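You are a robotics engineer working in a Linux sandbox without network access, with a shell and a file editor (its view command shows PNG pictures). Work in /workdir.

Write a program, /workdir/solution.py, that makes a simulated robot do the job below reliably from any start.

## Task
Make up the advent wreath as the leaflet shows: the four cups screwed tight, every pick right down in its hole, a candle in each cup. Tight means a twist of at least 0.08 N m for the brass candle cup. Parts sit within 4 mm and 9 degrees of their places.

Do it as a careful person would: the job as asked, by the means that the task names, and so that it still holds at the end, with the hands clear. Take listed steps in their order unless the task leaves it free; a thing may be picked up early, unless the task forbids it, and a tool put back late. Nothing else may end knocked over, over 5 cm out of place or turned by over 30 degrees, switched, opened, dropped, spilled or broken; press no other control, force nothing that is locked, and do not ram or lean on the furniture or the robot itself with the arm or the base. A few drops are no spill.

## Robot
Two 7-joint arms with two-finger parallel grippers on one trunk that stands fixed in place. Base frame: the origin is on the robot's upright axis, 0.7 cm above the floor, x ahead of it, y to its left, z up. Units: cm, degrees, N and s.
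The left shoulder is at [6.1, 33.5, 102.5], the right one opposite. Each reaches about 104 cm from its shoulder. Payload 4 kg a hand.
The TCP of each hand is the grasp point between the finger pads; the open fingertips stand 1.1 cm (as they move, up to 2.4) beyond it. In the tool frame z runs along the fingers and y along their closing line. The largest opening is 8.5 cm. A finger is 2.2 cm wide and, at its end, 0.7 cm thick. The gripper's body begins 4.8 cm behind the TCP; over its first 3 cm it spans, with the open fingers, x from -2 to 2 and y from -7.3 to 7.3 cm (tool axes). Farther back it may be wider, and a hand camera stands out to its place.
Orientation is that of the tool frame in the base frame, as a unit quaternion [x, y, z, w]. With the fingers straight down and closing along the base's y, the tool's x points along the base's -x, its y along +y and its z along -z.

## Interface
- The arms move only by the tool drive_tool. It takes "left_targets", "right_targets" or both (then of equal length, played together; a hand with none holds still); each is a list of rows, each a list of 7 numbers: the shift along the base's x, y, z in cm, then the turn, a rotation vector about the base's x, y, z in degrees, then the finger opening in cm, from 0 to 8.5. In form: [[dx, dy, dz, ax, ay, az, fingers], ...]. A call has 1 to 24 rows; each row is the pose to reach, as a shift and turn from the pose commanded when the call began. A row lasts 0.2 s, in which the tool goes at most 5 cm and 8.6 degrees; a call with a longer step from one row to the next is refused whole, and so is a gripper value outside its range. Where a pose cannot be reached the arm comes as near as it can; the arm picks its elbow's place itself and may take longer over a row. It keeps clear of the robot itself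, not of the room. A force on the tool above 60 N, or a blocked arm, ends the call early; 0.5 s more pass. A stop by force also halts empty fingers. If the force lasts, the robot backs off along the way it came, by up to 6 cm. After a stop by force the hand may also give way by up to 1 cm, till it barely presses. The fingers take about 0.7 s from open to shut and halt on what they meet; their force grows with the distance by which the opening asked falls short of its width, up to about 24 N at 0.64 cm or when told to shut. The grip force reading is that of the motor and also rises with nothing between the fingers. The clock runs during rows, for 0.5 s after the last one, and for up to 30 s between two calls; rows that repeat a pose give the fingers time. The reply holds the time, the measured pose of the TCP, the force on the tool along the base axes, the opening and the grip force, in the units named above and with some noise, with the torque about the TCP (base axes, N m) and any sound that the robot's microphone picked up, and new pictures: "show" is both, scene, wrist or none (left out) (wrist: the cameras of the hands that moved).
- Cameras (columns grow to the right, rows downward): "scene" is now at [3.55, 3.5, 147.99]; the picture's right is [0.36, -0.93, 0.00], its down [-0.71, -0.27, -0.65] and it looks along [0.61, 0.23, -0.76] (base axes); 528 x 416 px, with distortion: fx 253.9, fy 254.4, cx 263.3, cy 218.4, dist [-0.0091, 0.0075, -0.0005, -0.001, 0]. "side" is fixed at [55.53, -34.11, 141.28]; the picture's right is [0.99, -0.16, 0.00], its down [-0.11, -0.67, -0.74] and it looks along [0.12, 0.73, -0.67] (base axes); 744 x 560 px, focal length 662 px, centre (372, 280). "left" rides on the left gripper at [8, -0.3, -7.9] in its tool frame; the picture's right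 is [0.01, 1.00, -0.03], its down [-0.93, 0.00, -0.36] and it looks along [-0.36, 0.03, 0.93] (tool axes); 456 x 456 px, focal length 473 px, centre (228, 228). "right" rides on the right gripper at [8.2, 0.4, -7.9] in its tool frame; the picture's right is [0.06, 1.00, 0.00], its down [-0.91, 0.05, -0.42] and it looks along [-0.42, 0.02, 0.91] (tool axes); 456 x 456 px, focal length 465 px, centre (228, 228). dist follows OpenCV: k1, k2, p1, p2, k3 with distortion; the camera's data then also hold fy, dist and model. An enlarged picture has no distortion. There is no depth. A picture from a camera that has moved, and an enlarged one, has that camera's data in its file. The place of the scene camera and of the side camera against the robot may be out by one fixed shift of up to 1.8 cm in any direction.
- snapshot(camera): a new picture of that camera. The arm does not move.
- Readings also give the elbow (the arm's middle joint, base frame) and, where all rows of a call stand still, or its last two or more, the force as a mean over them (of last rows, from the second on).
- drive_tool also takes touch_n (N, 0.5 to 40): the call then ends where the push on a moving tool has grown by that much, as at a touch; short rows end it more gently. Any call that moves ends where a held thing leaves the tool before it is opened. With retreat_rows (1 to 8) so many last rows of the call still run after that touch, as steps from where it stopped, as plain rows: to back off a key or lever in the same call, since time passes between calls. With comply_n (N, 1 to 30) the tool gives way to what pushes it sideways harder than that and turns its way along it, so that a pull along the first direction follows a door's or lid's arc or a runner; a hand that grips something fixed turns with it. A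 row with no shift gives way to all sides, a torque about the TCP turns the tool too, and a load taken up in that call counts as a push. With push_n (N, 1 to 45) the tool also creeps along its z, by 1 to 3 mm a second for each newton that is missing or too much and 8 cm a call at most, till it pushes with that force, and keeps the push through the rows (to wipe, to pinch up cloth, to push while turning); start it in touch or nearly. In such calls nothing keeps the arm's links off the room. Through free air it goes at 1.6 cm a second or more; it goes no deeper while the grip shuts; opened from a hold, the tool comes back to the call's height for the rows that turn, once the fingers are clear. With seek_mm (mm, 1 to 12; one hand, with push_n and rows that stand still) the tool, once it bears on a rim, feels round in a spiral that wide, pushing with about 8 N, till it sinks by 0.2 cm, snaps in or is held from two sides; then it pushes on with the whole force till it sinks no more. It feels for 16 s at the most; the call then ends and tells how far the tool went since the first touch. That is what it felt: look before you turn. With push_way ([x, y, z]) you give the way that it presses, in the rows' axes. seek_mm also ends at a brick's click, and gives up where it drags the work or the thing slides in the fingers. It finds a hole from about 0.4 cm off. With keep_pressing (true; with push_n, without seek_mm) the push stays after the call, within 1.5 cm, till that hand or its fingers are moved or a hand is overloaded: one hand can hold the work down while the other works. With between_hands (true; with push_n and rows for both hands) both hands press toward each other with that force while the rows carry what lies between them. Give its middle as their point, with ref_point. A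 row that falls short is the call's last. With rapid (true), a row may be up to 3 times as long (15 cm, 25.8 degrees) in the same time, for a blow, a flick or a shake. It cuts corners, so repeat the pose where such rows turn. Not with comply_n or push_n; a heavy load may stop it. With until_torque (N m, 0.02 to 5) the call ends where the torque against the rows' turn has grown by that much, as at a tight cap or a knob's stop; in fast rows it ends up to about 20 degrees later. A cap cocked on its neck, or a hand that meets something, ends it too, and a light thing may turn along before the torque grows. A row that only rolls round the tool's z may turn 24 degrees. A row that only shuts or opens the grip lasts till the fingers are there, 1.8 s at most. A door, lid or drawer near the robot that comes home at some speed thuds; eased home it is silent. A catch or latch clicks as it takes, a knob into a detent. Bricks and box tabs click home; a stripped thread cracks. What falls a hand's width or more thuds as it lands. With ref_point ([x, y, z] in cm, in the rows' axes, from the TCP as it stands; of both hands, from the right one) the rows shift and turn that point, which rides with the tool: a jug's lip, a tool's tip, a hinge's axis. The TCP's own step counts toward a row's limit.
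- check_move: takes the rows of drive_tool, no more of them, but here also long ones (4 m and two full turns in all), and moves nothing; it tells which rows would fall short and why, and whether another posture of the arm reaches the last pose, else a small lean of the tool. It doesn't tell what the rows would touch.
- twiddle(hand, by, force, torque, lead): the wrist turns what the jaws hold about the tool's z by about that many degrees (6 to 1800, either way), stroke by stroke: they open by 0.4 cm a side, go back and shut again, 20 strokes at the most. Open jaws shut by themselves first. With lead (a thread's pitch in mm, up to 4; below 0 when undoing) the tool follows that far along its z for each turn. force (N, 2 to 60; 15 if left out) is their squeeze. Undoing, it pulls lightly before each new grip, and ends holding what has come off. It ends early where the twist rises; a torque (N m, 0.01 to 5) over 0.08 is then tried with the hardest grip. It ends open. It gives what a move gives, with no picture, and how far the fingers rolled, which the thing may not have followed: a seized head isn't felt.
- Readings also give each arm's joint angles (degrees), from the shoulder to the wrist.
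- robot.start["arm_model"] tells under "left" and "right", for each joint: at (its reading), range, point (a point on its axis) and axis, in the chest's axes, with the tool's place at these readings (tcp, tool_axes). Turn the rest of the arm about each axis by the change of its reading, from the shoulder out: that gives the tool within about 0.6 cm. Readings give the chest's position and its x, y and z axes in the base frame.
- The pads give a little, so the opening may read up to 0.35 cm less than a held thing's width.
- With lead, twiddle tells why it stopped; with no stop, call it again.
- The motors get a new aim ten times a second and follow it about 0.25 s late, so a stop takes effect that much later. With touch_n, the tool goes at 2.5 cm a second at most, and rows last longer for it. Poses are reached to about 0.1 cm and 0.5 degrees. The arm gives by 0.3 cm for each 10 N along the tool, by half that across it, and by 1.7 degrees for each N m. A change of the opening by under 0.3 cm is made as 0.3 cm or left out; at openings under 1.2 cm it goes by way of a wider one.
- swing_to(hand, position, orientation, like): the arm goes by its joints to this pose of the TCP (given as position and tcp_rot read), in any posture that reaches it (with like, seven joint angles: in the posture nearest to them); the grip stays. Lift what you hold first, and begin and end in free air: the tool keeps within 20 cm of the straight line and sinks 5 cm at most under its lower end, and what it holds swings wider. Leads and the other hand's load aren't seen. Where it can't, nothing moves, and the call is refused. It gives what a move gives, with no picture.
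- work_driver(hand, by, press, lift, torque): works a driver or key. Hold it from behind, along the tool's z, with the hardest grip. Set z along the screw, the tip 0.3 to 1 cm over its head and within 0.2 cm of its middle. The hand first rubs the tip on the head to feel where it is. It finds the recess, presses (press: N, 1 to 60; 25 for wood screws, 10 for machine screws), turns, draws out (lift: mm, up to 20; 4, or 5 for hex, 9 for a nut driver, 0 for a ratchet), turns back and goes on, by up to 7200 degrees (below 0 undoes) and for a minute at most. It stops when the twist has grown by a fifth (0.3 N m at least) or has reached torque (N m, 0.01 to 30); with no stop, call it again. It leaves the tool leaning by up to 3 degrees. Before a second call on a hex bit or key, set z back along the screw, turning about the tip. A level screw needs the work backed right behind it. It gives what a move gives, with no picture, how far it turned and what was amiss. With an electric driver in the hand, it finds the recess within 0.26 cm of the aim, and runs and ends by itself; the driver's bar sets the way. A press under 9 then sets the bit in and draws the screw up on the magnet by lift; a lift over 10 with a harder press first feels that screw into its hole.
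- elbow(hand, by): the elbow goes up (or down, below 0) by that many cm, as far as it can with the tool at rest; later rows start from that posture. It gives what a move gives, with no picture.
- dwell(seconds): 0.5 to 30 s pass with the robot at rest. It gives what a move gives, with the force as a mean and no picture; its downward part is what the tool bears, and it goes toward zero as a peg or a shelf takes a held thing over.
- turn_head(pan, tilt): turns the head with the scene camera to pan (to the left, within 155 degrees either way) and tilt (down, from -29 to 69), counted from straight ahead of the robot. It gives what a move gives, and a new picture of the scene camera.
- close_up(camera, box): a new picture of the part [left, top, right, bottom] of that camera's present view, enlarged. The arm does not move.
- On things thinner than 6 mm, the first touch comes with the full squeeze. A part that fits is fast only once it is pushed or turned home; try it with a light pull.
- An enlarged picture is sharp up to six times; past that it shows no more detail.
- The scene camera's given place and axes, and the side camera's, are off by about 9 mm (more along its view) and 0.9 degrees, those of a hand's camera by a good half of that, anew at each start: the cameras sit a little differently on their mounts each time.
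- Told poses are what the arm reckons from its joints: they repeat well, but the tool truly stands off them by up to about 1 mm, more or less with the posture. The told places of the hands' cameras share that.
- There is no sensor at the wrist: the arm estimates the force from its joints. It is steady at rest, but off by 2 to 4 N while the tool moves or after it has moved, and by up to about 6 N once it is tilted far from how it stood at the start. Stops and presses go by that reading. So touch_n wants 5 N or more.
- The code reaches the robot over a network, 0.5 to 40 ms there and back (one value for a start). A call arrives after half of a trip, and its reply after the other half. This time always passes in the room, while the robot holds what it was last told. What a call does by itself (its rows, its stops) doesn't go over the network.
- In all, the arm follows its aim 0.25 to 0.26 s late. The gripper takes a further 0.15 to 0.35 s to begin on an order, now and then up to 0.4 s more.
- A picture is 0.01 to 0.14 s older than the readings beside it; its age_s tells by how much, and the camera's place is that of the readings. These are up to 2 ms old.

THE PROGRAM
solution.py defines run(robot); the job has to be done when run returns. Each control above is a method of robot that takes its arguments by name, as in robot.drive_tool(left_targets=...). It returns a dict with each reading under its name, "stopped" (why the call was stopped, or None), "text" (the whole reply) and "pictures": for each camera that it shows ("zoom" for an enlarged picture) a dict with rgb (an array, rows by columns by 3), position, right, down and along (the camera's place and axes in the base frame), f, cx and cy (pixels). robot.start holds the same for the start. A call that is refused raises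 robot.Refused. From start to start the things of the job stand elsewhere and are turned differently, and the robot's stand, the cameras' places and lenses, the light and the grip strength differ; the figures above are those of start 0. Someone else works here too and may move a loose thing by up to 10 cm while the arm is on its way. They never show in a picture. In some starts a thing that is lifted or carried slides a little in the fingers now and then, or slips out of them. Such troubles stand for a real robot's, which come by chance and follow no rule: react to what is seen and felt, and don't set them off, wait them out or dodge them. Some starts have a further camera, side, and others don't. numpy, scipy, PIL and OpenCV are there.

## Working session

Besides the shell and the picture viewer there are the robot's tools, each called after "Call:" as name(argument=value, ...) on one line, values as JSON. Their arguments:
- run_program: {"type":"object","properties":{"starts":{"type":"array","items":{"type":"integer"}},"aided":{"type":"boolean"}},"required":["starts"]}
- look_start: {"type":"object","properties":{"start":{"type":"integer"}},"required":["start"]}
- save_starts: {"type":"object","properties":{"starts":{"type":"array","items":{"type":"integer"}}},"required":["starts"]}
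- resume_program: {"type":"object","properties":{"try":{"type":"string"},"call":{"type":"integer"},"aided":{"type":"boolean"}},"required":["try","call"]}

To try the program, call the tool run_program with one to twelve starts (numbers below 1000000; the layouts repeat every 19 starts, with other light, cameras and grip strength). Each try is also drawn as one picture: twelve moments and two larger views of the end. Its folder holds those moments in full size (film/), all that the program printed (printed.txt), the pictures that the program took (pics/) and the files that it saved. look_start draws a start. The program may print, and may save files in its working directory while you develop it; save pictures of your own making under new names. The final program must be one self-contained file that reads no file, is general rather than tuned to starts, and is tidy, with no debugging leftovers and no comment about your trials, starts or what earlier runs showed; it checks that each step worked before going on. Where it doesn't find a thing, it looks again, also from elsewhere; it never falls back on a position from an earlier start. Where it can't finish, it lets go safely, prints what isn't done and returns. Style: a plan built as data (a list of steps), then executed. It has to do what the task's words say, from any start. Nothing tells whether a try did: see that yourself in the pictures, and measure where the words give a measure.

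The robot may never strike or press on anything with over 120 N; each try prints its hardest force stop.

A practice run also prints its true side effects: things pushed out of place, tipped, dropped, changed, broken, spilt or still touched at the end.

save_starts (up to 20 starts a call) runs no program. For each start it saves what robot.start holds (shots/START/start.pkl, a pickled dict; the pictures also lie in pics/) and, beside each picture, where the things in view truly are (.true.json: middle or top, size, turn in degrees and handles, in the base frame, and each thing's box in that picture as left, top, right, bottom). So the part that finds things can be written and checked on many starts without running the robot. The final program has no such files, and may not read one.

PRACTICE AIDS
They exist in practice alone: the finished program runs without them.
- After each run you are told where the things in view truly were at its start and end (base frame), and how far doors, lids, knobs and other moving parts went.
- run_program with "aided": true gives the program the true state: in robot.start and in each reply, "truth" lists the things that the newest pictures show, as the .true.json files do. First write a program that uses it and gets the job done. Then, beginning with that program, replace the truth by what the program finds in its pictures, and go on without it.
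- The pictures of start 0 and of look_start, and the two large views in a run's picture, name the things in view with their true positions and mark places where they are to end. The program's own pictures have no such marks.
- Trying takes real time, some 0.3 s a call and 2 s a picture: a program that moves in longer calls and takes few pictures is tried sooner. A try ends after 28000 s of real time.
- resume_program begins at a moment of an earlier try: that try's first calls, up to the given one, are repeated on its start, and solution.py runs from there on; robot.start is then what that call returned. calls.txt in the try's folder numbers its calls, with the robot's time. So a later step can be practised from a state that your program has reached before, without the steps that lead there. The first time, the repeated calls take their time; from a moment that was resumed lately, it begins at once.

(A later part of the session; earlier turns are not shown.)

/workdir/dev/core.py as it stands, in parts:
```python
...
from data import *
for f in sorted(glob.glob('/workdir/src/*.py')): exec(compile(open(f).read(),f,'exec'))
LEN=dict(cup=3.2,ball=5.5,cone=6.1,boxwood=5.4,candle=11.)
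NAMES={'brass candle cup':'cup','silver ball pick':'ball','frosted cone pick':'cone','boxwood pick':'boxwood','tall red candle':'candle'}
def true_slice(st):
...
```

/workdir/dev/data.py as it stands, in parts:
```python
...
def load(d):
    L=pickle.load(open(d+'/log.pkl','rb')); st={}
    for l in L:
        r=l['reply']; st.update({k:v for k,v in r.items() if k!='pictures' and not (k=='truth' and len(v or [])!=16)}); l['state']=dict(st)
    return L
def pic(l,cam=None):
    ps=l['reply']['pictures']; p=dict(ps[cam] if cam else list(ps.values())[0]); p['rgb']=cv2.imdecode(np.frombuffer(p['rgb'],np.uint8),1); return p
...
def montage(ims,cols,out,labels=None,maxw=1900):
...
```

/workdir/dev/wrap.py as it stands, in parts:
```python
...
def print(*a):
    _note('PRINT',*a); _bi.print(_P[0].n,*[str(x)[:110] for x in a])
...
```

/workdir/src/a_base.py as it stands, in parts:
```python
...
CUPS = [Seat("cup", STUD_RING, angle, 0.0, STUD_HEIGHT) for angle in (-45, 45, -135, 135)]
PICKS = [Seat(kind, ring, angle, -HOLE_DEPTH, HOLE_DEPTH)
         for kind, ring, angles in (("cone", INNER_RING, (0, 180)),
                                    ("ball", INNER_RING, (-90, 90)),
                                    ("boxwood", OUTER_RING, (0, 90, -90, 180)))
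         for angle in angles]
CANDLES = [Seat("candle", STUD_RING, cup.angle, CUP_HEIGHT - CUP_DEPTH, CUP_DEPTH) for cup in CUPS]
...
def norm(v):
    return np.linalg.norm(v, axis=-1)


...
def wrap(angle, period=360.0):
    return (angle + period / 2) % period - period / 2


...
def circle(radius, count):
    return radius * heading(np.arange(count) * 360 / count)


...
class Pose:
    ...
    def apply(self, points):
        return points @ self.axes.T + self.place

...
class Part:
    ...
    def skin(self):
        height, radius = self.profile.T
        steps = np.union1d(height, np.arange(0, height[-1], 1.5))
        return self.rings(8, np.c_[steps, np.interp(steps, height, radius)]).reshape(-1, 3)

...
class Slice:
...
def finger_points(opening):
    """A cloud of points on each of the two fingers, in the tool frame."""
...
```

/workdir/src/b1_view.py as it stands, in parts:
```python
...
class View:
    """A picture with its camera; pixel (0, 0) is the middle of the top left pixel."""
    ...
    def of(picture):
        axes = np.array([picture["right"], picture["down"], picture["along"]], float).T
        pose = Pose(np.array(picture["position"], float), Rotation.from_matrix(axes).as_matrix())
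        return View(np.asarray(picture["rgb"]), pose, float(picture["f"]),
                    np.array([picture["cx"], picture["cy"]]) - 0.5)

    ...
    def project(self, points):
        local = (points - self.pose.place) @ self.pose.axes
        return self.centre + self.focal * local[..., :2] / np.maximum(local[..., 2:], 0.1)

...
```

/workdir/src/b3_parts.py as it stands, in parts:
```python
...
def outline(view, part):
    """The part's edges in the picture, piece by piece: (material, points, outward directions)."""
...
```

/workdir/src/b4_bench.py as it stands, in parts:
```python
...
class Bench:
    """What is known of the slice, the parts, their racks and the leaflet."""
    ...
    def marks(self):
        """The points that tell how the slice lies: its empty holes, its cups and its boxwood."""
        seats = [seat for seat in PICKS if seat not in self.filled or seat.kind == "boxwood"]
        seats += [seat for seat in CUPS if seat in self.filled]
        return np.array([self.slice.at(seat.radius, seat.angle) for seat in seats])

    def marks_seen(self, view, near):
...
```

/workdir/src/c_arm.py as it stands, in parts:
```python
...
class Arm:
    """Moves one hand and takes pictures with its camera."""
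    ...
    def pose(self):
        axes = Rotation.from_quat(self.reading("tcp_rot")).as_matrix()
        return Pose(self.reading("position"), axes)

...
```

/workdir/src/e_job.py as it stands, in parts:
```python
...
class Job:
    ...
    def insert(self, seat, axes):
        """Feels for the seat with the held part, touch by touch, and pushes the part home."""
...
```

```bash
cd /workdir && cat > dev/ts.py <<'E'
import sys; sys.path.insert(0,'/workdir/dev')
from data import *
from scipy.spatial.transform import Rotation as R
import re
d=glob.glob('/workdir/runs/'+sys.argv[1])[0]; a,b=int(sys.argv[2]),int(sys.argv[3]); L=load(d)
prev=None
for n in range(a,min(b+1,len(L))):
    l=L[n]; r=l['reply']; h=l['mark'].get('arm','left'); k=l['args']
    if h+'_position' not in r: continue
    ax=R.from_quat(r[h+'_tcp_rot']).as_matrix(); p=np.array(r[h+'_position']); T=r.get('truth') or []
    cups=[t for t in T if 'cup' in t['name'] and np.linalg.norm(np.array(t['centre'][:2])-p[:2])<2.5]; sl=[t for t in T if 'slice' in t['name']]
    c=np.degrees(np.arctan2(ax[1,1],ax[0,1])); cur=(c,cups[0]['yaw'] if cups else 0)
    if 'until_torque' in k and prev:
        snd=re.findall(r'sound.*',r['text'])
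        print(n,k['until_torque'],'hand %4.0f cup %4.0f'%((prev[0]-cur[0]+20)%360-20,(prev[1]-cur[1]+20)%360-20),cups and (cups[0]['centre'],cups[0]['tilt']),sl and sl[0]['yaw'],'w%.2f'%r[h+'_width'],np.array(r[h+'_ft_force']),np.array(r[h+'_wrist_torque']),'STOP' if r['stopped'] else '',snd or '')
    prev=cur
E
python3 dev/ts.py 013_start0 260 337; python3 dev/ts.py 013_start0 358 496; python3 - <<'E'
import sys; sys.path.insert(0,'/workdir/dev')
from data import *
L=load('/workdir/runs/013_start0')
print(L[105]['reply']['stopped']); print(L[105]['reply'].keys())
E
```

```text
264 0.2 hand  181 cup  182 ([63.3, 15.6, 79.6], 0) -70.0 w2.56 [ 1.4 -3.1  0.3] [ 0.    0.14 -0.16]  
265 0.2 hand   27 cup   26 ([63.3, 15.6, 79.6], 0) -70.0 w2.56 [ 0.6 -2.6  0.4] [ 0.04  0.29 -0.02] STOP 
266 0.15 hand   12 cup   12 ([63.3, 15.6, 79.6], 0) -70.0 w2.56 [ 0.7 -3.4  0.7] [-0.04 -0.05  0.08]  
267 0.2 hand   40 cup   40 ([63.3, 15.6, 79.6], 0) -70.0 w2.56 [ 1.9 -2.1  0.2] [ 0.05  0.21 -0.15]  
272 0.2 hand  181 cup  183 ([63.2, 15.6, 79.5], 0) -70.0 w2.48 [-0.8 -2.9 -0.5] [ 0.1   0.08 -0.09]  
273 0.2 hand   79 cup   79 ([63.2, 15.6, 79.5], 0) -70.0 w2.48 [-0.5 -3.1  0.7] [ 0.1   0.22 -0.08]  
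278 0.2 hand  181 cup  177 ([63.2, 15.6, 79.5], 0) -70.0 w2.48 [-1.9  0.2  0.3] [-0.09  0.14 -0.04]  
279 0.2 hand   79 cup   79 ([63.2, 15.6, 79.4], 0) -70.0 w2.48 [ 1.3 -1.7 -1.2] [ 0.06  0.02 -0.05]  
284 0.2 hand  162 cup  153 ([63.2, 15.6, 79.4], 0) -70.0 w2.48 [ 2.2 -1.3  0.2] [-0.12  0.21 -0.24] STOP 
285 0.15 hand   11 cup   11 ([63.2, 15.6, 79.4], 0) -70.0 w2.48 [ 3.2 -0.7 -0.7] [-0.05  0.46  0.06]  
286 0.2 hand    4 cup    0 ([63.2, 15.6, 79.4], 0) -70.0 w2.48 [ 1.3 -0.2 -0.2] [-0.13  0.18 -0.17] STOP 
287 0.15 hand   12 cup    0 ([63.2, 15.6, 79.4], 0) -70.0 w2.60 [ 1.8 -1.1 -0.2] [0.03 0.18 0.02]  
288 0.2 hand   22 cup    0 ([63.2, 15.6, 79.4], 0) -70.0 w2.48 [ 0.  -1.4 -2.1] [ 0.11  0.14 -0.07] STOP 
289 0.15 hand    1 cup    0 ([63.2, 15.6, 79.4], 0) -70.0 w2.48 [ 0.  -0.7 -2. ] [ 0.05  0.04 -0.14] STOP 
290 0.15 hand    3 cup    0 ([63.2, 15.6, 79.4], 0) -70.0 w2.52 [ 2.7 -1.4 -0.5] [ 0.07  0.49 -0.06] STOP 
291 0.15 hand   12 cup    0 ([63.2, 15.6, 79.4], 0) -70.0 w2.60 [-1.  -0.4  0. ] [-0.1   0.12  0.13]  
292 0.2 hand   34 cup    0 ([63.2, 15.6, 79.4], 0) -70.0 w2.60 [0.7 0.9 1.4] [0.16 0.06 0.01]  
297 0.2 hand    2 cup    0 ([63.2, 15.6, 79.4], 0) -70.0 w2.56 [ 1.6 -2.1 -0.4] [ 0.09  0.29 -0.08] STOP 
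298 0.15 hand    9 cup   -1 ([63.2, 15.6, 79.4], 0) -70.0 w2.60 [ 0.5 -1.1 -0.4] [ 0.01 -0.04 -0.19] STOP 
299 0.15 hand   11 cup    1 ([63.2, 15.6, 79.4], 0) -70.0 w2.56 [ 0.7 -1.9 -0.3] [ 0.18 -0.06 -0.1 ]  
300 0.2 hand    9 cup    0 ([63.2, 15.6, 79.4], 0) -70.0 w2.48 [ 1.4  0.6 -0.6] [-0.09  0.06 -0.06] STOP 
301 0.15 hand    0 cup    0 ([63.2, 15.6, 79.4], 0) -70.0 w2.48 [ 1.6 -0.5 -0.4] [ 0.18  0.05 -0.11] STOP 
302 0.15 hand   11 cup    0 ([63.2, 15.6, 79.4], 0) -70.0 w2.60 [ 2.1 -2.  -0.2] [0.22 0.07 0.16]  
303 0.2 hand  178 cup    0 ([63.2, 15.6, 79.4], 0) -70.0 w2.56 [-1.5 -1.1  0. ] [0.11 0.14 0.12]  
304 0.2 hand   39 cup    0 ([63.2, 15.6, 79.4], 0) -70.0 w2.60 [-0.2 -3.4  0. ] [ 0.21  0.27 -0.09]  
309 0.2 hand    4 cup   -4 ([63.2, 15.6, 79.4], 0) -70.0 w2.60 [ 0.3 -0.4  0.7] [ 0.07  0.15 -0.13] STOP 
310 0.15 hand   12 cup    0 ([63.2, 15.6, 79.4], 0) -70.0 w2.56 [-0.8 -1.   0.8] [ 0.04  0.3  -0.03]  
311 0.2 hand   15 cup    4 ([63.2, 15.6, 79.4], 0) -70.0 w2.48 [-0.1  2.  -0.7] [-0.14  0.05 -0.09] STOP 
312 0.15 hand   12 cup    0 ([63.2, 15.6, 79.4], 0) -70.0 w2.60 [-2.5 -1.4 -0.8] [0.09 0.02 0.14]  
313 0.2 hand  178 cup    1 ([63.2, 15.6, 79.4], 0) -70.0 w2.56 [-3.  -1.8  2. ] [0.07 0.07 0.17]  
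314 0.2 hand   38 cup    0 ([63.2, 15.6, 79.4], 0) -70.0 w2.60 [-0.1  2.3  0.4] [-0.19  0.36  0.07]  
319 0.2 hand    2 cup   -1 ([63.2, 15.6, 79.4], 0) -70.0 w2.56 [1.5 0.9 0.4] [-0.22  0.18 -0.09] STOP 
320 0.15 hand    0 cup    0 ([63.2, 15.6, 79.4], 0) -70.0 w2.56 [ 1.3 -0.5 -0.1] [-0.06  0.09 -0.09] STOP 
321 0.15 hand   12 cup    1 ([63.2, 15.6, 79.4], 0) -70.0 w2.60 [-1.6 -1.4  0.2] [-0.17  0.11  0.04]  
322 0.2 hand  129 cup    0 ([63.1, 15.6, 79.4], 0) -70.0 w2.52 [ 1.8 -0.4  0.5] [-0.17  0.08 -0.11] STOP 
323 0.15 hand   12 cup    0 ([63.1, 15.6, 79.4], 0) -71.0 w2.60 [-1.4 -5.6 -0.7] [ 0.2  -0.1   0.09]  
324 0.2 hand  104 cup    0 ([63.1, 15.6, 79.4], 0) -71.0 w2.56 [1.  1.8 0.3] [-0.08  0.16  0.04]  
329 0.2 hand    1 cup    0 ([63.1, 15.6, 79.4], 0) -71.0 w2.52 [-1.5 -0.6  0.4] [ 0.   -0.07 -0.09] STOP 
330 0.15 hand    3 cup    0 ([63.1, 15.6, 79.4], 0) -71.0 w2.56 [-0.1 -0.3  0.4] [-0.05  0.09 -0.13] STOP 
331 0.15 hand   10 cup   -1 ([63.1, 15.6, 79.4], 0) -71.0 w2.60 [ 1.  -0.7  0.4] [-0.1   0.35 -0.15] STOP 
332 0.15 hand    3 cup   -2 ([63.1, 15.6, 79.4], 0) -71.0 w2.56 [ 0.2 -0.4 -0.4] [-0.18  0.08 -0.25] STOP 
362 0.2 hand  181 cup  175 ([59.8, 25.0, 79.6], 0) -71.0 w2.48 [ 1.3 -2.9 -2.1] [ 0.24 -0.02 -0.17]  
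363 0.2 hand   78 cup   79 ([59.8, 25.1, 79.6], 0) -71.0 w2.48 [-0.6 -1.4 -2.7] [ 0.24  0.13 -0.02]  
368 0.2 hand  181 cup  174 ([59.8, 25.0, 79.5], 0) -71.0 w2.48 [ 0.9 -0.8  0.4] [0.02 0.08 0.  ]  
369 0.2 hand   79 cup   79 ([59.8, 25.0, 79.5], 0) -71.0 w2.48 [-0.4 -1.1  0.9] [ 0.02  0.27 -0.04]  
374 0.2 hand  181 cup  173 ([59.8, 25.0, 79.5], 0) -71.0 w2.48 [ 1.  -2.4  1. ] [-0.02 -0.01 -0.05]  
375 0.2 hand   79 cup   79 ([59.8, 25.2, 79.4], 0) -71.0 w2.48 [-2.5  0.2  1.4] [-0.1   0.   -0.15]  
380 0.2 hand  181 cup  173 ([59.8, 25.1, 79.4], 0) -71.0 w2.48 [0.3 1.9 0.3] [0.03 0.14 0.02]  
381 0.2 hand   79 cup   12 ([59.8, 25.1, 79.4], 0) -71.0 w2.56 [-0.4  0.8  0.3] [-0.01  0.15 -0.16]  
386 0.2 hand   17 cup    0 ([59.8, 25.1, 79.4], 0) -71.0 w2.48 [ 1.1 -1.4  0.7] [ 0.16  0.09 -0.02] STOP 
387 0.15 hand   12 cup    0 ([59.8, 25.1, 79.4], 0) -71.0 w2.60 [ 2.4 -2.1  2.6] [0.22 0.2  0.03]  
388 0.2 hand  183 cup    0 ([59.8, 25.2, 79.4], 0) -71.0 w2.60 [-2.5 -2.8  2.8] [ 0.25 -0.16  0.09]  
389 0.2 hand   48 cup    1 ([59.9, 25.3, 79.4], 0) -72.0 w2.56 [-2.2  0.4  1. ] [ 0.26  0.13 -0.07]  
394 0.2 hand   18 cup    0 ([59.9, 25.3, 79.4], 0) -72.0 w2.48 [2.2 0.4 1.1] [-0.05  0.08  0.05] STOP 
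395 0.15 hand    5 cup    0 ([59.9, 25.3, 79.4], 0) -72.0 w2.56 [ 2.4 -1.4  1.7] [ 0.22  0.06 -0.07] STOP 
396 0.15 hand   12 cup    0 ([59.9, 25.3, 79.4], 0) -72.0 w2.60 [ 2.1 -0.6  0.1] [-0.03  0.13  0.03]  
397 0.2 hand  164 cup    0 ([59.9, 25.3, 79.4], 0) -72.0 w2.52 [ 4.4 -2.3 -0.5] [ 0.15  0.3  -0.09] STOP 
398 0.15 hand    5 cup    0 ([59.9, 25.3, 79.4], 0) -72.0 w2.56 [ 3.4 -1.1 -0.8] [ 0.04  0.32 -0.2 ] STOP 
399 0.15 hand   11 cup    0 ([59.9, 25.3, 79.4], 0) -72.0 w2.60 [ 1.6 -1.3 -1. ] [ 0.19  0.18 -0.02]  
400 0.2 hand   20 cup    1 ([60.0, 25.5, 79.4], 0) -73.0 w2.52 [ 1.8 -1.7  1.3] [ 0.28  0.18 -0.09] STOP 
401 0.15 hand   12 cup    0 ([60.0, 25.5, 79.4], 0) -73.0 w2.60 [-4.6  0.2  0. ] [ 0.01 -0.13  0.08]  
406 0.2 hand   92 cup    0 ([59.9, 25.4, 79.4], 0) -72.0 w2.52 [ 2.9 -0.1 -0.6] [ 0.16  0.04 -0.06] STOP 
407 0.15 hand    4 cup    0 ([59.9, 25.4, 79.4], 0) -72.0 w2.56 [ 3.4 -0.8  0.5] [ 0.11  0.37 -0.07] STOP 
408 0.15 hand   12 cup    0 ([59.9, 25.4, 79.4], 0) -72.0 w2.60 [-2.3  2.   0.5] [ 0.45 -0.09  0.01]  
409 0.2 hand  152 cup    0 ([59.8, 25.3, 79.4], 0) -72.0 w2.56 [-2.7  1.7  2.6] [-0.02  0.07 -0.07]  
414 0.2 hand    6 cup   -7 ([59.8, 25.3, 79.4], 0) -72.0 w2.52 [ 3.6 -2.8  0.7] [ 0.21  0.13 -0.18] STOP 
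415 0.15 hand   11 cup    7 ([59.8, 25.3, 79.4], 0) -72.0 w2.48 [ 4.4 -2.8 -0.1] [0.25 0.   0.2 ]  
416 0.2 hand  180 cup    0 ([59.8, 25.3, 79.4], 0) -72.0 w2.48 [ 4.2 -2.1  0.1] [0.26 0.21 0.21]  
417 0.2 hand   63 cup    0 ([59.8, 25.3, 79.4], 0) -72.0 w2.56 [-0.6  0.1  1. ] [ 0.03  0.11 -0.1 ]  
433 0.2 hand   17 cup   -1 ([59.8, 25.3, 79.4], 0) -72.0 w2.48 [ 1.2  0.2 -0.2] [-0.11  0.17 -0.25] STOP 
434 0.15 hand    3 cup    1 ([59.8, 25.3, 79.4], 0) -72.0 w2.52 [ 2.4 -2.   1.3] [ 0.2   0.19 -0.09] STOP 
435 0.15 hand    3 cup    0 ([59.8, 25.3, 79.4], 0) -72.0 w2.56 [ 3.3 -2.9 -0.4] [ 0.3   0.26 -0.15] STOP 
436 0.15 hand   12 cup    0 ([59.8, 25.3, 79.4], 0) -72.0 w2.60 [ 0.8 -0.2  0.8] [-0.11  0.09  0.05]  
437 0.2 hand  179 cup    0 ([59.8, 25.3, 79.4], 0) -72.0 w2.60 [ 0.3 -1.7  0.7] [ 0.19  0.36 -0.01]  
438 0.2 hand   47 cup    0 ([59.9, 25.4, 79.4], 0) -73.0 w2.56 [-0.2 -1.9 -0.3] [ 0.36  0.32 -0.22]  
443 0.2 hand   18 cup    0 ([59.9, 25.4, 79.4], 0) -72.0 w2.48 [ 2.1 -0.3  1.4] [-0.03  0.08 -0.26] STOP 
444 0.15 hand   11 cup    0 ([59.9, 25.4, 79.4], 0) -72.0 w2.56 [ 5.1 -0.6 -0.8] [0.03 0.27 0.1 ]  
445 0.2 hand  183 cup    0 ([59.9, 25.4, 79.4], 0) -72.0 w2.60 [ 2.6 -1.2 -0.7] [0.05 0.22 0.05]  
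446 0.2 hand   48 cup    1 ([59.9, 25.5, 79.4], 0) -73.0 w2.56 [-2.8 -0.5  1.2] [ 0.07  0.14 -0.07]  
451 0.2 hand   20 cup    0 ([59.9, 25.5, 79.4], 0) -73.0 w2.48 [ 3.5 -1.4  1. ] [-0.01  0.22 -0.14] STOP 
452 0.15 hand   10 cup    0 ([59.9, 25.5, 79.4], 0) -73.0 w2.56 [ 1.8 -0.5  1.2] [-0.09 -0.03 -0.09] STOP 
453 0.15 hand   12 cup    0 ([59.9, 25.5, 79.4], 0) -73.0 w2.56 [ 2.2 -0.9 -0.6] [-0.07  0.4  -0.03]  
454 0.2 hand   15 cup    0 ([59.9, 25.6, 79.4], 0) -73.0 w2.48 [ 1.2 -0.3  0.2] [0.21 0.05 0.  ] STOP 
455 0.15 hand   12 cup    0 ([59.9, 25.6, 79.4], 0) -73.0 w2.60 [-1.2 -0.7  0. ] [ 0.3   0.31 -0.06]  
456 0.2 hand   24 cup    0 ([59.9, 25.6, 79.4], 0) -73.0 w2.48 [ 2.6  0.7 -2.1] [-0.01  0.06 -0.17] STOP 
457 0.15 hand   10 cup    0 ([59.9, 25.6, 79.4], 0) -73.0 w2.60 [ 2.7 -0.7 -1.5] [ 0.18  0.14 -0.21] STOP 
458 0.15 hand    1 cup    0 ([59.9, 25.6, 79.4], 0) -73.0 w2.60 [ 3.4 -0.3 -0.9] [ 0.19  0.35 -0.22] STOP 
459 0.15 hand   12 cup    0 ([59.9, 25.6, 79.4], 0) -73.0 w2.56 [-0.5  2.8  0.6] [0.04 0.14 0.  ]  
460 0.2 hand   15 cup    0 ([59.9, 25.6, 79.4], 0) -73.0 w2.52 [ 2.2 -2.1  0.3] [ 0.29  0.09 -0.07] STOP 
461 0.15 hand   11 cup    0 ([59.9, 25.6, 79.4], 0) -73.0 w2.60 [1.2 1.8 0.1] [ 0.31  0.13 -0.06]  
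462 0.2 hand   24 cup    0 ([59.8, 25.5, 79.4], 0) -73.0 w2.52 [ 2.1 -0.8  1.2] [ 0.02  0.09 -0.15] STOP 
463 0.15 hand   12 cup    0 ([59.8, 25.5, 79.4], 0) -73.0 w2.60 [3.8 0.8 0.8] [ 0.17  0.06 -0.01]  
464 0.2 hand   59 cup    0 ([59.8, 25.5, 79.4], 0) -73.0 w2.52 [ 3.  -3.3  0.3] [ 0.17  0.24 -0.09] STOP 
465 0.15 hand    2 cup    0 ([59.8, 25.5, 79.4], 0) -73.0 w2.52 [ 1.1 -1.9  0. ] [ 0.21  0.05 -0.13] STOP 
466 0.15 hand    4 cup    0 ([59.8, 25.5, 79.4], 0) -73.0 w2.56 [ 0.8 -1.2  1.1] [ 0.26  0.23 -0.06] STOP 
467 0.15 hand   12 cup    0 ([59.8, 25.5, 79.4], 0) -73.0 w2.60 [-2.5  0.2  0.5] [ 0.   -0.08  0.01]  
472 0.2 hand   20 cup    0 ([59.9, 25.5, 79.4], 0) -73.0 w2.48 [1.1 1.3 2.1] [-0.11  0.24 -0.22] STOP 
473 0.15 hand    2 cup    0 ([59.8, 25.5, 79.4], 0) -73.0 w2.52 [ 0.4 -1.8  0.2] [ 0.28  0.01 -0.12] STOP 
474 0.15 hand   12 cup    0 ([59.9, 25.5, 79.4], 0) -73.0 w2.60 [0.7 0.  1.1] [0.24 0.18 0.05]  
475 0.2 hand  179 cup    0 ([59.8, 25.5, 79.4], 0) -73.0 w2.60 [ 1.4 -2.3  0.6] [ 0.13  0.13 -0.05]  
476 0.2 hand   26 cup    0 ([59.9, 25.6, 79.4], 0) -73.0 w2.52 [ 1.4 -0.1  0.6] [-0.05  0.1  -0.04] STOP 
477 0.15 hand    3 cup    0 ([59.9, 25.6, 79.4], 0) -73.0 w2.56 [ 1.5 -1.7  0.9] [ 0.19  0.23 -0.16] STOP 
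478 0.15 hand   12 cup    0 ([59.9, 25.6, 79.4], 0) -73.0 w2.60 [-1.   0.3  0.8] [ 0.05  0.22 -0.02]  
483 0.2 hand   18 cup   -1 ([59.9, 25.6, 79.4], 0) -73.0 w2.48 [ 2.1  0.1 -0.2] [ 0.08  0.11 -0.21] STOP 
484 0.15 hand    7 cup    1 ([59.9, 25.6, 79.4], 0) -73.0 w2.56 [ 1.8 -0.3  0.8] [ 0.15  0.06 -0.1 ] STOP 
485 0.15 hand   12 cup    0 ([59.9, 25.6, 79.4], 0) -73.0 w2.60 [ 0.9 -0.7 -0.7] [-0.08 -0.08  0.03]  
486 0.2 hand   58 cup    0 ([59.9, 25.6, 79.4], 0) -74.0 w2.52 [ 2.6  0.1 -1.1] [-0.04 -0.14 -0.08] STOP 
487 0.15 hand   11 cup    0 ([59.9, 25.6, 79.4], 0) -74.0 w2.60 [-1.6  2.1 -0.2] [ 0.26 -0.12  0.02]  
488 0.2 hand   23 cup    0 ([59.9, 25.6, 79.4], 0) -74.0 w2.52 [1.9 0.2 0.9] [ 0.01 -0.01 -0.12] STOP 
489 0.15 hand    9 cup    0 ([59.9, 25.6, 79.4], 0) -74.0 w2.56 [ 2.1 -0.3  1.2] [ 0.03  0.07 -0.21] STOP 
490 0.15 hand    2 cup    0 ([59.9, 25.6, 79.4], 0) -74.0 w2.60 [ 3.6 -0.6  0.1] [ 0.    0.27 -0.27] STOP 
491 0.15 hand   11 cup    0 ([59.9, 25.6, 79.4], 0) -74.0 w2.56 [ 2.6 -0.9  0.6] [ 0.15  0.06 -0.32] STOP 
stopped in row 4 (left hand): the torque grew by the amount asked; the commanded pose is now the measured one
dict_keys(['stopped', 'text', 'time_s', 'left_position', 'left_tcp_rot', 'left_ft_force', 'left_wrist_torque', 'left_width', 'left_grip_force', 'left_joint angles', 'left_elbow', 'right_position', 'right_tcp_rot', 'right_ft_force', 'right_wrist_torque', 'right_width', 'right_grip_force', 'right_joint angles', 'right_elbow', "left joints allow a turn about the tool's z of", 'chest position', 'chest axes', 'head pan, tilt', 'stopped in row 4 (left hand)', 'truth', 'pictures'])
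```

```bash
cd /workdir && python3 dev/ts.py 013_start1 61 238 | awk '{print}' | cut -c1-110 | sed -e 's/cup    0 \[\]//' | head -90; echo; python3 dev/ts.py 013_start3 61 186 | cut -c1-110 | sed -e 's/cup    0 \[\]//' 
```

```text
66 0.2 hand  106  -86.0 w2.79 [ 0.8  1.  -0.5] [-0.18 -0.28  0.03]  
67 0.2 hand   14  -86.0 w2.79 [ 2.4  1.  -0.5] [-0.22 -0.44  0.04]  
72 0.2 hand  106  -86.0 w2.68 [-0.2  1.9 -0.3] [-0.3  -0.47  0.01]  
73 0.2 hand   14  -86.0 w2.68 [ 0.5 -0.5 -0.9] [-0.06 -0.35  0.12]  
78 0.2 hand  106  -86.0 w2.79 [ 2.8 -2.  -0.5] [-0.08 -0.25  0.02]  
79 0.2 hand   14  -86.0 w2.79 [ 0.5 -2.4  0.1] [-0.08 -0.51  0.19]  
84 0.2 hand  106  -86.0 w2.79 [ 2.1 -1.6 -1.4] [-0.18 -0.3   0.12]  
85 0.2 hand   14  -86.0 w2.79 [ 2.4 -2.9  0.1] [-0.06 -0.13  0.  ]  
90 0.2 hand  106  -86.0 w2.68 [ 0.4 -3.7 -1.2] [-0.14 -0.37  0.11]  
91 0.2 hand   14  -86.0 w2.68 [ 1.8 -2.  -0.3] [-0.27 -0.21 -0.01]  
96 0.2 hand  106  -86.0 w2.76 [ 3.5 -3.7 -0.5] [-0.16 -0.09  0.02]  
97 0.2 hand   14  -86.0 w2.76 [ 0.5 -3.8 -0.8] [-0.04 -0.48  0.18]  
102 0.2 hand  106  -86.0 w2.79 [ 0.7 -3.  -0.2] [-0.08 -0.37  0.08]  
103 0.2 hand   14  -86.0 w2.79 [ 1.7 -4.1 -0.6] [ 0.   -0.31  0.01]  
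108 0.2 hand  106  -86.0 w2.68 [ 1.2 -1.8  2.4] [-0.25 -0.27 -0.04]  
109 0.2 hand   14  -86.0 w2.68 [ 1.2 -2.5  1.8] [-0.28 -0.28  0.04]  
114 0.2 hand  106  -86.0 w2.79 [ 1.7 -3.5 -0.9] [-0.08 -0.17 -0.01]  
115 0.2 hand   14  -86.0 w2.79 [ 1.1 -1.9 -1.3] [-0.32 -0.26  0.06]  
120 0.2 hand  106  -86.0 w2.79 [-0.2 -3.7 -1.2] [-0.1  -0.29  0.01]  
121 0.2 hand   14  -86.0 w2.79 [ 1.1 -2.4 -0.5] [-0.26 -0.22 -0.02]  
126 0.2 hand   54  -87.0 w2.68 [ 0.1 -2.1  0.4] [ 0.12 -0.15  0.01] STOP 
127 0.15 hand   11  -87.0 w2.79 [-0.7 -3.1  1.6] [-0.08 -0.13  0.27]  
128 0.2 hand   27  -87.0 w2.72 [-2.4  1.4 -0.3] [-0.24 -0.29 -0.04] STOP 
129 0.15 hand   11  -87.0 w2.79 [ 0.   0.5 -0.3] [-0.38 -0.04 -0.04] STOP 
130 0.15 hand   12  -87.0 w2.76 [-3.   0.8  0.8] [-0.3  -0.21  0.14]  
135 0.2 hand    0  -87.0 w2.79 [-0.5 -0.1  0. ] [ 0.17 -0.29 -0.01] STOP 
136 0.15 hand    5  -87.0 w2.79 [-0.5 -0.8 -0.1] [ 0.24 -0.25  0.02] STOP 
137 0.15 hand   11  -87.0 w2.68 [ 0.4 -0.6 -1.5] [ 0.29 -0.23  0.16] STOP 
138 0.15 hand   11  -90.0 w2.76 [-0.7 -3.2  0. ] [ 0.01 -0.26  0.46]  
139 0.2 hand   92  -95.0 w2.64 [-0.6 -5.7  0.1] [-0.2  -0.12  0.07]  
144 0.2 hand    3  -95.0 w2.79 [-2.9 -0.1 -0.1] [ 0.08 -0.1   0.01] STOP 
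145 0.15 hand    4  -95.0 w2.79 [-0.9 -0.5 -0.2] [ 0.11 -0.25 -0.04] STOP 
146 0.15 hand    4  -96.0 w2.79 [-0.5 -1.3  0.3] [ 0.06 -0.17 -0.01] STOP 
147 0.15 hand   11  -96.0 w2.72 [-4.6  1.9  0.6] [ 0.41 -0.32  0.09]  
148 0.2 hand    4  -97.0 w2.68 [-0.2 -1.7  0.8] [ 0.08 -0.27 -0.08] STOP 
149 0.15 hand   11  -102.0 w2.72 [-2.6  0.2 -0.6] [-0.01 -0.15  0.6 ]  
150 0.2 hand   83  -106.0 w2.79 [-4.5 -1.  -2.9] [-0.53 -0.26  0.47]  
155 0.2 hand    1  -106.0 w2.68 [-2.1  0.2 -1.5] [-0.04 -0.32 -0.07] STOP 
156 0.15 hand    2  -107.0 w2.68 [-0.8  0.  -0.9] [ 0.02 -0.15 -0.03] STOP 
157 0.15 hand   11  -109.0 w2.76 [ 0.9 -1.4  0. ] [ 0.06 -0.28  0.48]  
158 0.2 hand  107  -114.0 w0.00 [-0.4 -8.2  4.9] [-0.23 -0.34 -0.05]  
173 0.2 hand    9  -115.0 w2.68 [ 0.2 -2.3  0.8] [ 0.28 -0.1  -0.05] STOP 
174 0.15 hand   11  -115.0 w2.76 [ 1.7  1.1 -0.5] [ 0.18 -0.16  0.4 ]  
175 0.2 hand  100  -117.0 w2.68 [-5.5 -1.7  0.3] [-0.23 -0.18  0.37]  
179 0.2 hand   14  -119.0 w2.68 [-2.3  0.2 -0.7] [-0.09 -0.09 -0.14] STOP 
180 0.15 hand    4  -119.0 w2.72 [-0.8 -0.1 -0.9] [ 0.12 -0.2  -0.06] STOP 
181 0.15 hand   11  -120.0 w2.79 [ 1.1 -1.1 -0.3] [ 0.16 -0.02  0.34]  
182 0.2 hand   91  -123.0 w2.72 [-0.7 -4.6 -1.8] [-0.52  0.04  0.18]  
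186 0.2 hand   16  -122.0 w2.68 [ 0.1 -1.4  0.6] [ 0.12  0.   -0.09] STOP 
187 0.15 hand   11  -128.0 w2.72 [-2.8  1.8 -1.3] [-0.15 -0.2   0.56]  
188 0.2 hand   93  -135.0 w2.79 [-5.2 -2.9 -0.3] [-0.27 -0.04  0.37]  
192 0.2 hand    0  -134.0 w2.76 [-1.2 -1.1 -0.9] [ 0.07 -0.36 -0.01] STOP 
193 0.15 hand    5  -134.0 w2.79 [ 0.3 -0.7 -0.8] [0.22 0.03 0.08] STOP 
194 0.15 hand   11  -134.0 w2.79 [-4.2  2.   0.9] [ 0.3  -0.21  0.3 ]  
195 0.2 hand   16  -136.0 w2.68 [-1.4  1.9 -0.3] [-0.07 -0.3  -0.09] STOP 
196 0.15 hand    5  -139.0 w2.72 [-0.2  1.8 -0.1] [ 0.07 -0.08 -0.08] STOP 
197 0.15 hand    1  -139.0 w2.72 [-0.3  0.7  0.3] [ 0.1  -0.1  -0.03] STOP 
198 0.15 hand   11  -139.0 w2.79 [ 0.7 -0.3 -2.2] [ 0.04 -0.1   0.32]  
199 0.2 hand   71  -144.0 w0.00 [ 0.4  0.8 -1.4] [-0.24 -0.19  0.  ] STOP 
214 0.2 hand   17  -148.0 w2.68 [0.5 0.5 0.7] [0.07 0.06 0.09] STOP 
215 0.15 hand   10  -148.0 w2.79 [-1.  -0.7  0.3] [ 0.3  -0.2  -0.16] STOP 
216 0.15 hand   11  -148.0 w2.79 [-0.6  2.6  0.1] [ 0.11 -0.14  0.24]  
217 0.2 hand   17  -149.0 w2.68 [0.3 2.1 1.1] [-0.14 -0.19 -0.16] STOP 
218 0.15 hand   11  -149.0 w2.79 [ 0.9 -0.8 -0.9] [0.09 0.   0.43]  
219 0.2 hand   68  -153.0 w2.72 [-1.   1.2 -1.7] [-0.18 -0.17  0.02] STOP 
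223 0.15 hand    0  -152.0 w2.79 [-1.2  0.   0.2] [ 0.09 -0.23  0.03] STOP 
224 0.15 hand   11  -152.0 w2.79 [-3.2  1.   0.1] [ 0.15 -0.11  0.22]  
225 0.2 hand   13  -152.0 w2.72 [-1.   1.9 -0.5] [-0.33 -0.11 -0.12] STOP 
226 0.15 hand   11  -152.0 w2.79 [-1.5  2.2 -0.9] [ 0.05 -0.17  0.45]  
227 0.2 hand  101  -153.0 w2.72 [-0.2  0.4 -0.1] [0.02 0.08 0.02] STOP 
231 0.15 hand    1  -153.0 w2.79 [ 0.  -1.1 -1.5] [ 0.29 -0.13  0.01] STOP 
232 0.15 hand    1  -153.0 w2.79 [-0.5 -0.4 -2.2] [ 0.13 -0.1  -0.01] STOP 
233 0.15 hand   10  -152.0 w2.76 [-1.2 -0.1 -0.7] [ 0.04 -0.17 -0.16] STOP 

65 0.2 hand  140 cup  142 ([71.4, 6.0, 80.5], 0) -97.0 w2.89 [-1.5 -3.3 -0.1] [-0.04 -0.26  0.04]  
69 0.2 hand  140 cup  144 ([71.4, 6.0, 80.5], 0) -97.0 w2.89 [-2.6 -2.1 -0.7] [-0.19 -0.09  0.05]  
73 0.2 hand   62 cup   66 ([71.4, 6.0, 80.5], 0) -97.0 w2.89 [0.3 0.4 0.8] [ 0.2  -0.03  0.05] STOP 
74 0.15 hand    7 cup    7 ([71.4, 6.0, 80.5], 0) -97.0 w2.89 [ 0.1 -0.5  0.4] [ 0.07 -0.08  0.02] STOP 
75 0.15 hand    1 cup    1 ([71.4, 6.0, 80.5], 0) -97.0 w2.89 [-0.4 -0.5  0.5] [-0.05 -0.1   0.  ] STOP 
76 0.15 hand   12 cup   12 ([71.4, 6.0, 80.5], 0) -97.0 w2.89 [ 2.7 -2.1  0.1] [ 0.01 -0.13 -0.04]  
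77 0.2 hand   17 cup   17 ([71.4, 6.0, 80.5], 0) -97.0 w2.89 [ 0.4 -2.   0.2] [ 0.16 -0.1   0.09] STOP 
78 0.15 hand    5 cup    5 ([71.4, 6.0, 80.5], 0) -97.0 w2.89 [-0.9 -2.1  0.8] [ 0.08 -0.24  0.13] STOP 
79 0.15 hand   12 cup   12 ([71.4, 6.0, 80.5], 0) -97.0 w2.83 [ 0.5 -3.2  0.1] [ 0.11 -0.08  0.03]  
80 0.2 hand   24 cup   24 ([71.4, 6.0, 80.5], 0) -97.0 w2.83 [ 2.1 -4.6  0.8] [-0.01 -0.05 -0.06]  
84 0.2 hand  131 cup  135 ([71.4, 6.0, 80.4], 0) -97.0 w2.89 [ 0.3 -0.7 -0.4] [-0.14 -0.1  -0.02] STOP 
88 0.15 hand   12 cup   12 ([71.4, 6.0, 80.4], 0) -97.0 w2.96 [0.5 0.2 2. ] [-0.02  0.23  0.03]  
89 0.2 hand  128 cup  128 ([71.4, 6.0, 80.4], 0) -97.0 w2.96 [ 0.7 -3.2 -0.2] [ 0.02 -0.14  0.12]  
93 0.2 hand  113 cup  113 ([71.4, 6.0, 80.3], 0) -97.0 w2.96 [-1.1 -0.2  0.4] [-0.1  -0.16  0.08] STOP 
94 0.15 hand    3 cup    3 ([71.4, 6.0, 80.3], 0) -97.0 w2.96 [-0.5 -0.5  0.7] [-0.29 -0.18  0.03] STOP 
95 0.15 hand   12 cup   12 ([71.4, 6.0, 80.3], 0) -97.0 w2.96 [ 0.  -2.1  0.4] [-0.1  -0.24  0.06]  
99 0.2 hand   36 cup   35 ([71.4, 6.0, 80.3], 0) -97.0 w2.83 [ 0.  -0.7  2. ] [ 0.    0.05 -0.06] STOP 
100 0.15 hand   12 cup   12 ([71.4, 6.0, 80.3], 0) -97.0 w2.83 [ 2.7 -0.5  1.6] [-0.19  0.18  0.06]  
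101 0.2 hand   21 cup   19 ([71.4, 6.0, 80.3], 0) -97.0 w2.83 [-0.4 -0.1  1.8] [ 0.09 -0.1  -0.02] STOP 
102 0.15 hand   10 cup    0 ([71.4, 6.0, 80.3], 0) -97.0 w2.96 [-1.  -0.4  0.8] [-0.17 -0.11 -0.1 ] STOP 
103 0.15 hand   11 cup    1 ([71.4, 6.0, 80.3], 0) -97.0 w2.96 [-0.1 -2.8  1.7] [-0.09 -0.01  0.3 ]  
104 0.2 hand   17 cup   -1 ([71.4, 6.0, 80.3], 0) -97.0 w2.89 [-1.9 -1.2  0.8] [ 0.15 -0.08  0.22] STOP 
105 0.15 hand    4 cup    0 ([71.4, 6.0, 80.3], 0) -97.0 w2.92 [-0.7 -0.7  1. ] [-0.01  0.03 -0.05] STOP 
106 0.15 hand   11 cup    1 ([71.4, 6.0, 80.3], 0) -97.0 w2.96 [ 0.3 -0.7  1.1] [ 0.05 -0.03  0.08]  
107 0.2 hand   17 cup   -1 ([71.4, 6.0, 80.3], 0) -97.0 w2.83 [-0.1 -0.9 -0.2] [-0.04 -0.12  0.06] STOP 
111 0.15 hand    0 cup    0 ([71.4, 6.0, 80.3], 0) -97.0 w2.89 [ 0.7 -0.7  1.9] [-0.13  0.17  0.14] STOP 
112 0.15 hand   11 cup    1 ([71.4, 6.0, 80.3], 0) -97.0 w2.96 [ 2.1 -3.1  1. ] [0.27 0.09 0.31]  
113 0.2 hand   61 cup   -6 ([71.4, 6.0, 80.3], 0) -97.0 w2.96 [-1.5 -0.8  0.5] [ 0.08 -0.2  -0.09] STOP 
114 0.15 hand   11 cup    6 ([71.4, 6.0, 80.3], 0) -97.0 w2.96 [-0.9 -1.3  0.4] [-0.1   0.01  0.23]  
115 0.2 hand   23 cup   -1 ([71.4, 6.0, 80.3], 0) -97.0 w2.89 [-1.7  0.1  0.4] [ 0.01 -0.18  0.02] STOP 
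116 0.15 hand   11 cup    1 ([71.4, 6.0, 80.3], 0) -97.0 w2.96 [-1.1 -0.2  0.6] [-0.07 -0.12  0.37]  
117 0.2 hand   22 cup    0 ([71.4, 6.0, 80.3], 0) -97.0 w2.83 [-0.4 -1.  -0.7] [ 0.15 -0.21  0.16]  
121 0.2 hand    1 cup    0 ([71.4, 6.0, 80.3], 0) -97.0 w2.92 [0.3 0.1 1.1] [-0.02  0.11 -0.01] STOP 
122 0.15 hand   11 cup    1 ([71.4, 6.0, 80.3], 0) -97.0 w2.96 [ 1.1 -0.3  1.2] [-0.03  0.31  0.35]  
123 0.2 hand   23 cup   -1 ([71.4, 6.0, 80.3], 0) -97.0 w2.89 [-1.3  1.3  1.3] [-0.06  0.05 -0.06] STOP 
124 0.15 hand   11 cup    1 ([71.4, 6.0, 80.3], 0) -97.0 w2.96 [ 1.4 -2.3  1.3] [ 0.1  -0.03  0.29]  
125 0.2 hand   25 cup   -1 ([71.4, 6.0, 80.3], 0) -97.0 w2.89 [-0.4 -0.8  0.9] [0.02 0.03 0.03] STOP 
126 0.15 hand   11 cup    1 ([71.4, 6.0, 80.3], 0) -97.0 w2.96 [ 0.2 -2.7  0. ] [ 0.09 -0.04  0.4 ]  
127 0.2 hand   56 cup    0 ([71.4, 6.0, 80.3], 0) -97.0 w2.83 [-3.6 -1.1  1.2] [ 0.05 -0.15  0.26]  
131 0.2 hand    0 cup    0 ([71.4, 6.0, 80.3], 0) -97.0 w2.89 [-0.5  0.5  1. ] [ 0.13 -0.13  0.02] STOP 
132 0.15 hand   12 cup    0 ([71.4, 6.0, 80.3], 0) -97.0 w2.96 [-0.2  0.8  0.5] [-0.19 -0.03  0.26]  
133 0.2 hand   28 cup   -6 ([71.4, 6.0, 80.3], 0) -97.0 w2.96 [-1.8  0.3  1.4] [ 0.01 -0.04 -0.03] STOP 
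134 0.15 hand   12 cup    6 ([71.4, 6.0, 80.3], 0) -97.0 w2.96 [-0.3 -2.8  0.9] [0.03 0.   0.33]  
135 0.2 hand   58 cup   -1 ([71.4, 6.0, 80.3], 0) -97.0 w2.92 [-2.  -0.7  0.8] [ 0.27 -0.09 -0.07] STOP 
136 0.15 hand    9 cup    0 ([71.4, 6.0, 80.3], 0) -97.0 w2.96 [-2.2 -0.6  0. ] [-0.08 -0.14  0.  ] STOP 
137 0.15 hand   12 cup    1 ([71.4, 6.0, 80.3], 0) -97.0 w2.96 [-2.5 -0.7 -0.4] [-0.2  -0.16  0.15]  
141 0.2 hand    1 cup    0 ([71.4, 6.0, 80.3], 0) -97.0 w2.89 [0.2 0.5 1.2] [-0.17 -0.03  0.06] STOP 
142 0.15 hand   12 cup    0 ([71.4, 6.0, 80.3], 0) -97.0 w2.96 [-0.1 -0.7  1.1] [ 0.02 -0.06  0.2 ]  
143 0.2 hand   20 cup   -1 ([71.4, 6.0, 80.3], 0) -97.0 w2.83 [1.1 0.7 1.3] [-0.07  0.22 -0.05] STOP 
144 0.15 hand   11 cup    1 ([71.4, 6.0, 80.3], 0) -97.0 w2.96 [ 0.3 -1.4  1.4] [0.05 0.17 0.33]  
145 0.2 hand   63 cup    0 ([71.4, 6.0, 80.3], 0) -97.0 w2.89 [-0.6 -1.5 -0.4] [ 0.08 -0.06  0.22] STOP 
146 0.15 hand   11 cup    0 ([71.4, 6.0, 80.3], 0) -97.0 w2.96 [-3.4 -1.9  0.1] [-0.13 -0.29  0.4 ]  
147 0.2 hand   22 cup    0 ([71.4, 6.0, 80.3], 0) -97.0 w2.83 [-4.5 -0.3  0.4] [-0.02 -0.16  0.39]  
151 0.2 hand    0 cup    0 ([71.4, 6.0, 80.3], 0) -97.0 w2.89 [-0.8 -0.5  2.7] [ 0.19 -0.02  0.07] STOP 
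152 0.15 hand   11 cup    0 ([71.3, 6.0, 80.3], 0) -97.0 w2.96 [-0.3 -0.8  0.2] [ 0.05 -0.08  0.27]  
153 0.2 hand   26 cup    0 ([71.4, 6.0, 80.3], 0) -97.0 w2.92 [-0.8  0.4  0.5] [-0.1   0.    0.01] STOP 
154 0.15 hand   11 cup    0 ([71.4, 6.0, 80.3], 0) -97.0 w2.96 [ 1.  -2.2  0.2] [-0.02 -0.09  0.25]  
155 0.2 hand   24 cup    0 ([71.4, 6.0, 80.3], 0) -97.0 w2.92 [-1.1 -0.7  1.3] [-0.12 -0.2  -0.04] STOP 
156 0.15 hand   12 cup    0 ([71.4, 6.0, 80.3], 0) -97.0 w2.96 [-0.2 -3.8  0.9] [ 0.   -0.19  0.06]  
157 0.2 hand    3 cup   -5 ([71.4, 6.0, 80.3], 0) -97.0 w2.96 [-0.7 -0.4  0.8] [-0.11  0.05 -0.01] STOP 
158 0.15 hand   12 cup    2 ([71.4, 6.0, 80.3], 0) -97.0 w2.83 [-3.4 -1.9  0.4] [ 0.06 -0.2   0.13]  
159 0.2 hand    4 cup    2 ([71.4, 6.0, 80.3], 0) -97.0 w2.83 [-2.3 -1.5 -0.5] [ 0.06 -0.21 -0.01] STOP 
160 0.15 hand   11 cup    1 ([71.4, 6.0, 80.3], 0) -97.0 w2.96 [-3.3 -2.5 -0.1] [ 0.08 -0.23  0.44]  
161 0.2 hand   24 cup    0 ([71.4, 6.0, 80.3], 0) -97.0 w2.83 [-3.8 -1.6 -0.1] [ 0.   -0.24  0.39]  
165 0.2 hand    1 cup    0 ([71.4, 6.0, 80.3], 0) -98.0 w2.89 [-0.2 -0.3  1.9] [ 0.   -0.09  0.05] STOP 
166 0.15 hand   11 cup    0 ([71.4, 6.0, 80.3], 0) -98.0 w2.96 [ 0.2 -0.4  0.5] [-0.02  0.08  0.43]  
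167 0.2 hand   62 cup   -5 ([71.4, 6.0, 80.3], 0) -97.0 w2.96 [-1.7  0.1  1.2] [ 0.   -0.04 -0.13] STOP 
168 0.15 hand   11 cup    5 ([71.4, 6.0, 80.3], 0) -97.0 w2.96 [-1.7 -1.8  2.1] [ 0.01 -0.02  0.27]  
169 0.2 hand   21 cup    0 ([71.4, 6.0, 80.3], 0) -98.0 w2.89 [-2.2  0.5 -0.3] [ 0.04 -0.1   0.07] STOP 
170 0.15 hand    0 cup    0 ([71.4, 6.0, 80.3], 0) -98.0 w2.89 [-1.8  0.2 -0.1] [-0.07 -0.18  0.05] STOP 
171 0.15 hand   11 cup    0 ([71.4, 6.0, 80.3], 0) -98.0 w2.96 [-3.1 -3.3  0. ] [ 0.02 -0.37  0.49]  
172 0.2 hand   22 cup    0 ([71.3, 6.0, 80.3], 0) -98.0 w2.83 [-3.6 -0.3  1.3] [ 0.01 -0.08  0.35]  
176 0.2 hand    1 cup    0 ([71.3, 6.0, 80.3], 0) -98.0 w2.89 [-0.8  0.8  0.6] [-0.04 -0.04 -0.02] STOP 
177 0.15 hand    9 cup   -1 ([71.3, 6.0, 80.3], 0) -98.0 w2.96 [ 0.1 -0.3  0.9] [ 0.11 -0.03 -0.08] STOP 
178 0.15 hand   11 cup    1 ([71.3, 6.0, 80.3], 0) -98.0 w2.96 [-2.7 -0.2  1.4] [0.04 0.12 0.33]  
179 0.2 hand   15 cup   -1 ([71.4, 6.0, 80.3], 0) -98.0 w2.92 [-1.   0.2 -0.1] [ 0.02 -0.09  0.01] STOP 
180 0.15 hand   11 cup    1 ([71.3, 6.0, 80.3], 0) -98.0 w2.96 [ 0.4 -3.3  0.5] [-0.02  0.02  0.36]  
181 0.2 hand   91 cup    0 ([71.4, 6.0, 80.3], 0) -98.0 w2.83 [-2.5 -1.   0.6] [ 0.18 -0.11  0.23]  
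```

```bash
cd /workdir && cat > dev/re.py <<'E'
E
rm dev/re.py; cat > dev/rp.py <<'E'
"""replay helpers for runs made with dev/wrap.py"""
import sys; sys.path.insert(0,'/workdir/dev')
from data import *
for f in sorted(glob.glob('/workdir/src/*.py')): exec(compile(open(f).read(),f,'exec'))
LEN=dict(cup=3.2,ball=5.5,cone=6.1,boxwood=5.4,candle=11.)
NAMES={'brass candle cup':'cup','silver ball pick':'ball','frosted cone pick':'cone','boxwood pick':'boxwood','tall red candle':'candle'}
def run_log(name): return load(glob.glob('/workdir/runs/'+name)[0])
def tool_pose(st,h): return Pose(np.array(st[h+'_position']),Rotation.from_quat(st[h+'_tcp_rot']).as_matrix())
def bench_at(L,n):
    m=L[n]['mark']; b=Bench(Slice(*m['slice'])); b.loose=[Part(*p) for p in m['loose']]
    b.filled=[s for k in m['filled'] for s in CUPS+PICKS+CANDLES if (s.kind,s.angle)==k]
    b.leaflet=m['leaflet'] and Pose(*m['leaflet']); return b
def view_at(L,n):
    l=L[n]; m=l['mark']; st=l['state']; h=list(l['reply']['pictures'])[0]; v=View.of(pic(l)); P=tool_pose(st,h)
    clouds=[*finger_points(min(8.5,st[h+'_width']))]+([Part(*m['load']).skin()] if m['load'] else [])
    return replace(v,pose=v.pose@Pose(*m['corr']),wood=m['wood'],hand=tuple(P.apply(c) for c in clouds))
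def arms_at(L,n):
    st=dict(L[n]['state']); st['pictures']={c:pic(L[0],c) for c in ('left','right')}; arms=[]
    for h in ('left','right'):
        s0=dict(L[0]['state']); s0['pictures']=st['pictures']; a=Arm(None,h,s0); a.readings=st; a.aim=a.pose
        ms=[l['mark'] for l in L[:n+1] if l['mark'].get('arm')==h]
        if ms: m=ms[-1]; a.correction=Pose(*m['corr']); a.wood_colour=m['wood']; a.load=m['load'] and Part(*m['load'])
        a.opening=0 if a.load else 8.5; arms.append(a)
    return arms
def truth_at(L,n):
    return [(NAMES.get(t['name'],t['name']),np.array(t['centre']),t['tilt'],t['yaw']) for t in L[n]['reply'].get('truth') or L[n]['state'].get('truth') or []]
def draw(v,parts=(),pts=(),pts2=(),k=1.5,img=None):
    img=v.rgb if img is None else img
    if img.ndim==2: img=np.uint8(255*np.dstack([np.clip(img,0,1)]*3))
    im=cv2.resize(img,None,fx=k,fy=k,interpolation=cv2.INTER_CUBIC); P=lambda p:tuple(np.int32(np.clip((v.project(p)+.5)*k,-9999,9999)).tolist())
    cs,_=cv2.findContours(np.uint8(cv2.resize(v.clear,None,fx=k,fy=k)>.5),cv2.RETR_LIST,cv2.CHAIN_APPROX_NONE); cv2.drawContours(im,cs,-1,(255,128,0),1)
    for p in parts:
        for m,q,_ in outline(v,p):
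            for x in q: cv2.circle(im,P(x),1,(0,255,255),-1)
    for p in pts: cv2.drawMarker(im,P(p),(0,255,0),cv2.MARKER_CROSS,12,1)
    for p in pts2: cv2.circle(im,P(p),8,(255,0,255),1)
    return im
E
cat > dev/t1.py <<'E'
from rp import *
ims=[];labs=[]
for name,n in (('013_start0',669),('013_start0',711),('013_start1',584),('013_start1',731),('013_start3',720),('013_start3',808)):
    L=run_log(name); v=view_at(L,n); b=bench_at(L,n); seen=b.marks_seen(v,b.slice.centre)
    ims.append(draw(v,b.seated,b.marks(),seen,k=1.35)); labs.append(f'{name} {n}')
montage(ims,3,'/workdir/v/a.png',labs)
L=run_log('013_start0'); print(L[57]['reply']['text'][600:]); print(L[61]['reply']['text'][600:])
E
cd dev && python3 t1.py
```

```text
joints allow a turn about the tool's z of: [190.0, -200.0]
chest position: [-0.0, 0.01, 102.48]
chest axes: [[1.0, 0.0, 0.0], [0.0, 1.0, 0.0], [0.0, 0.0, 1.0]]
head pan, tilt: [20.9, 49.1]
4, -20.2, 108.2, -1.7, 70.1, 3.7]
right_elbow: [3.29, -32.51, 144.5]
left joints allow a turn about the tool's z of: [190.0, -200.0]
chest position: [-0.0, 0.01, 102.48]
chest axes: [[1.0, 0.0, 0.0], [0.0, 1.0, 0.0], [0.0, 0.0, 1.0]]
head pan, tilt: [20.9, 49.1]
```

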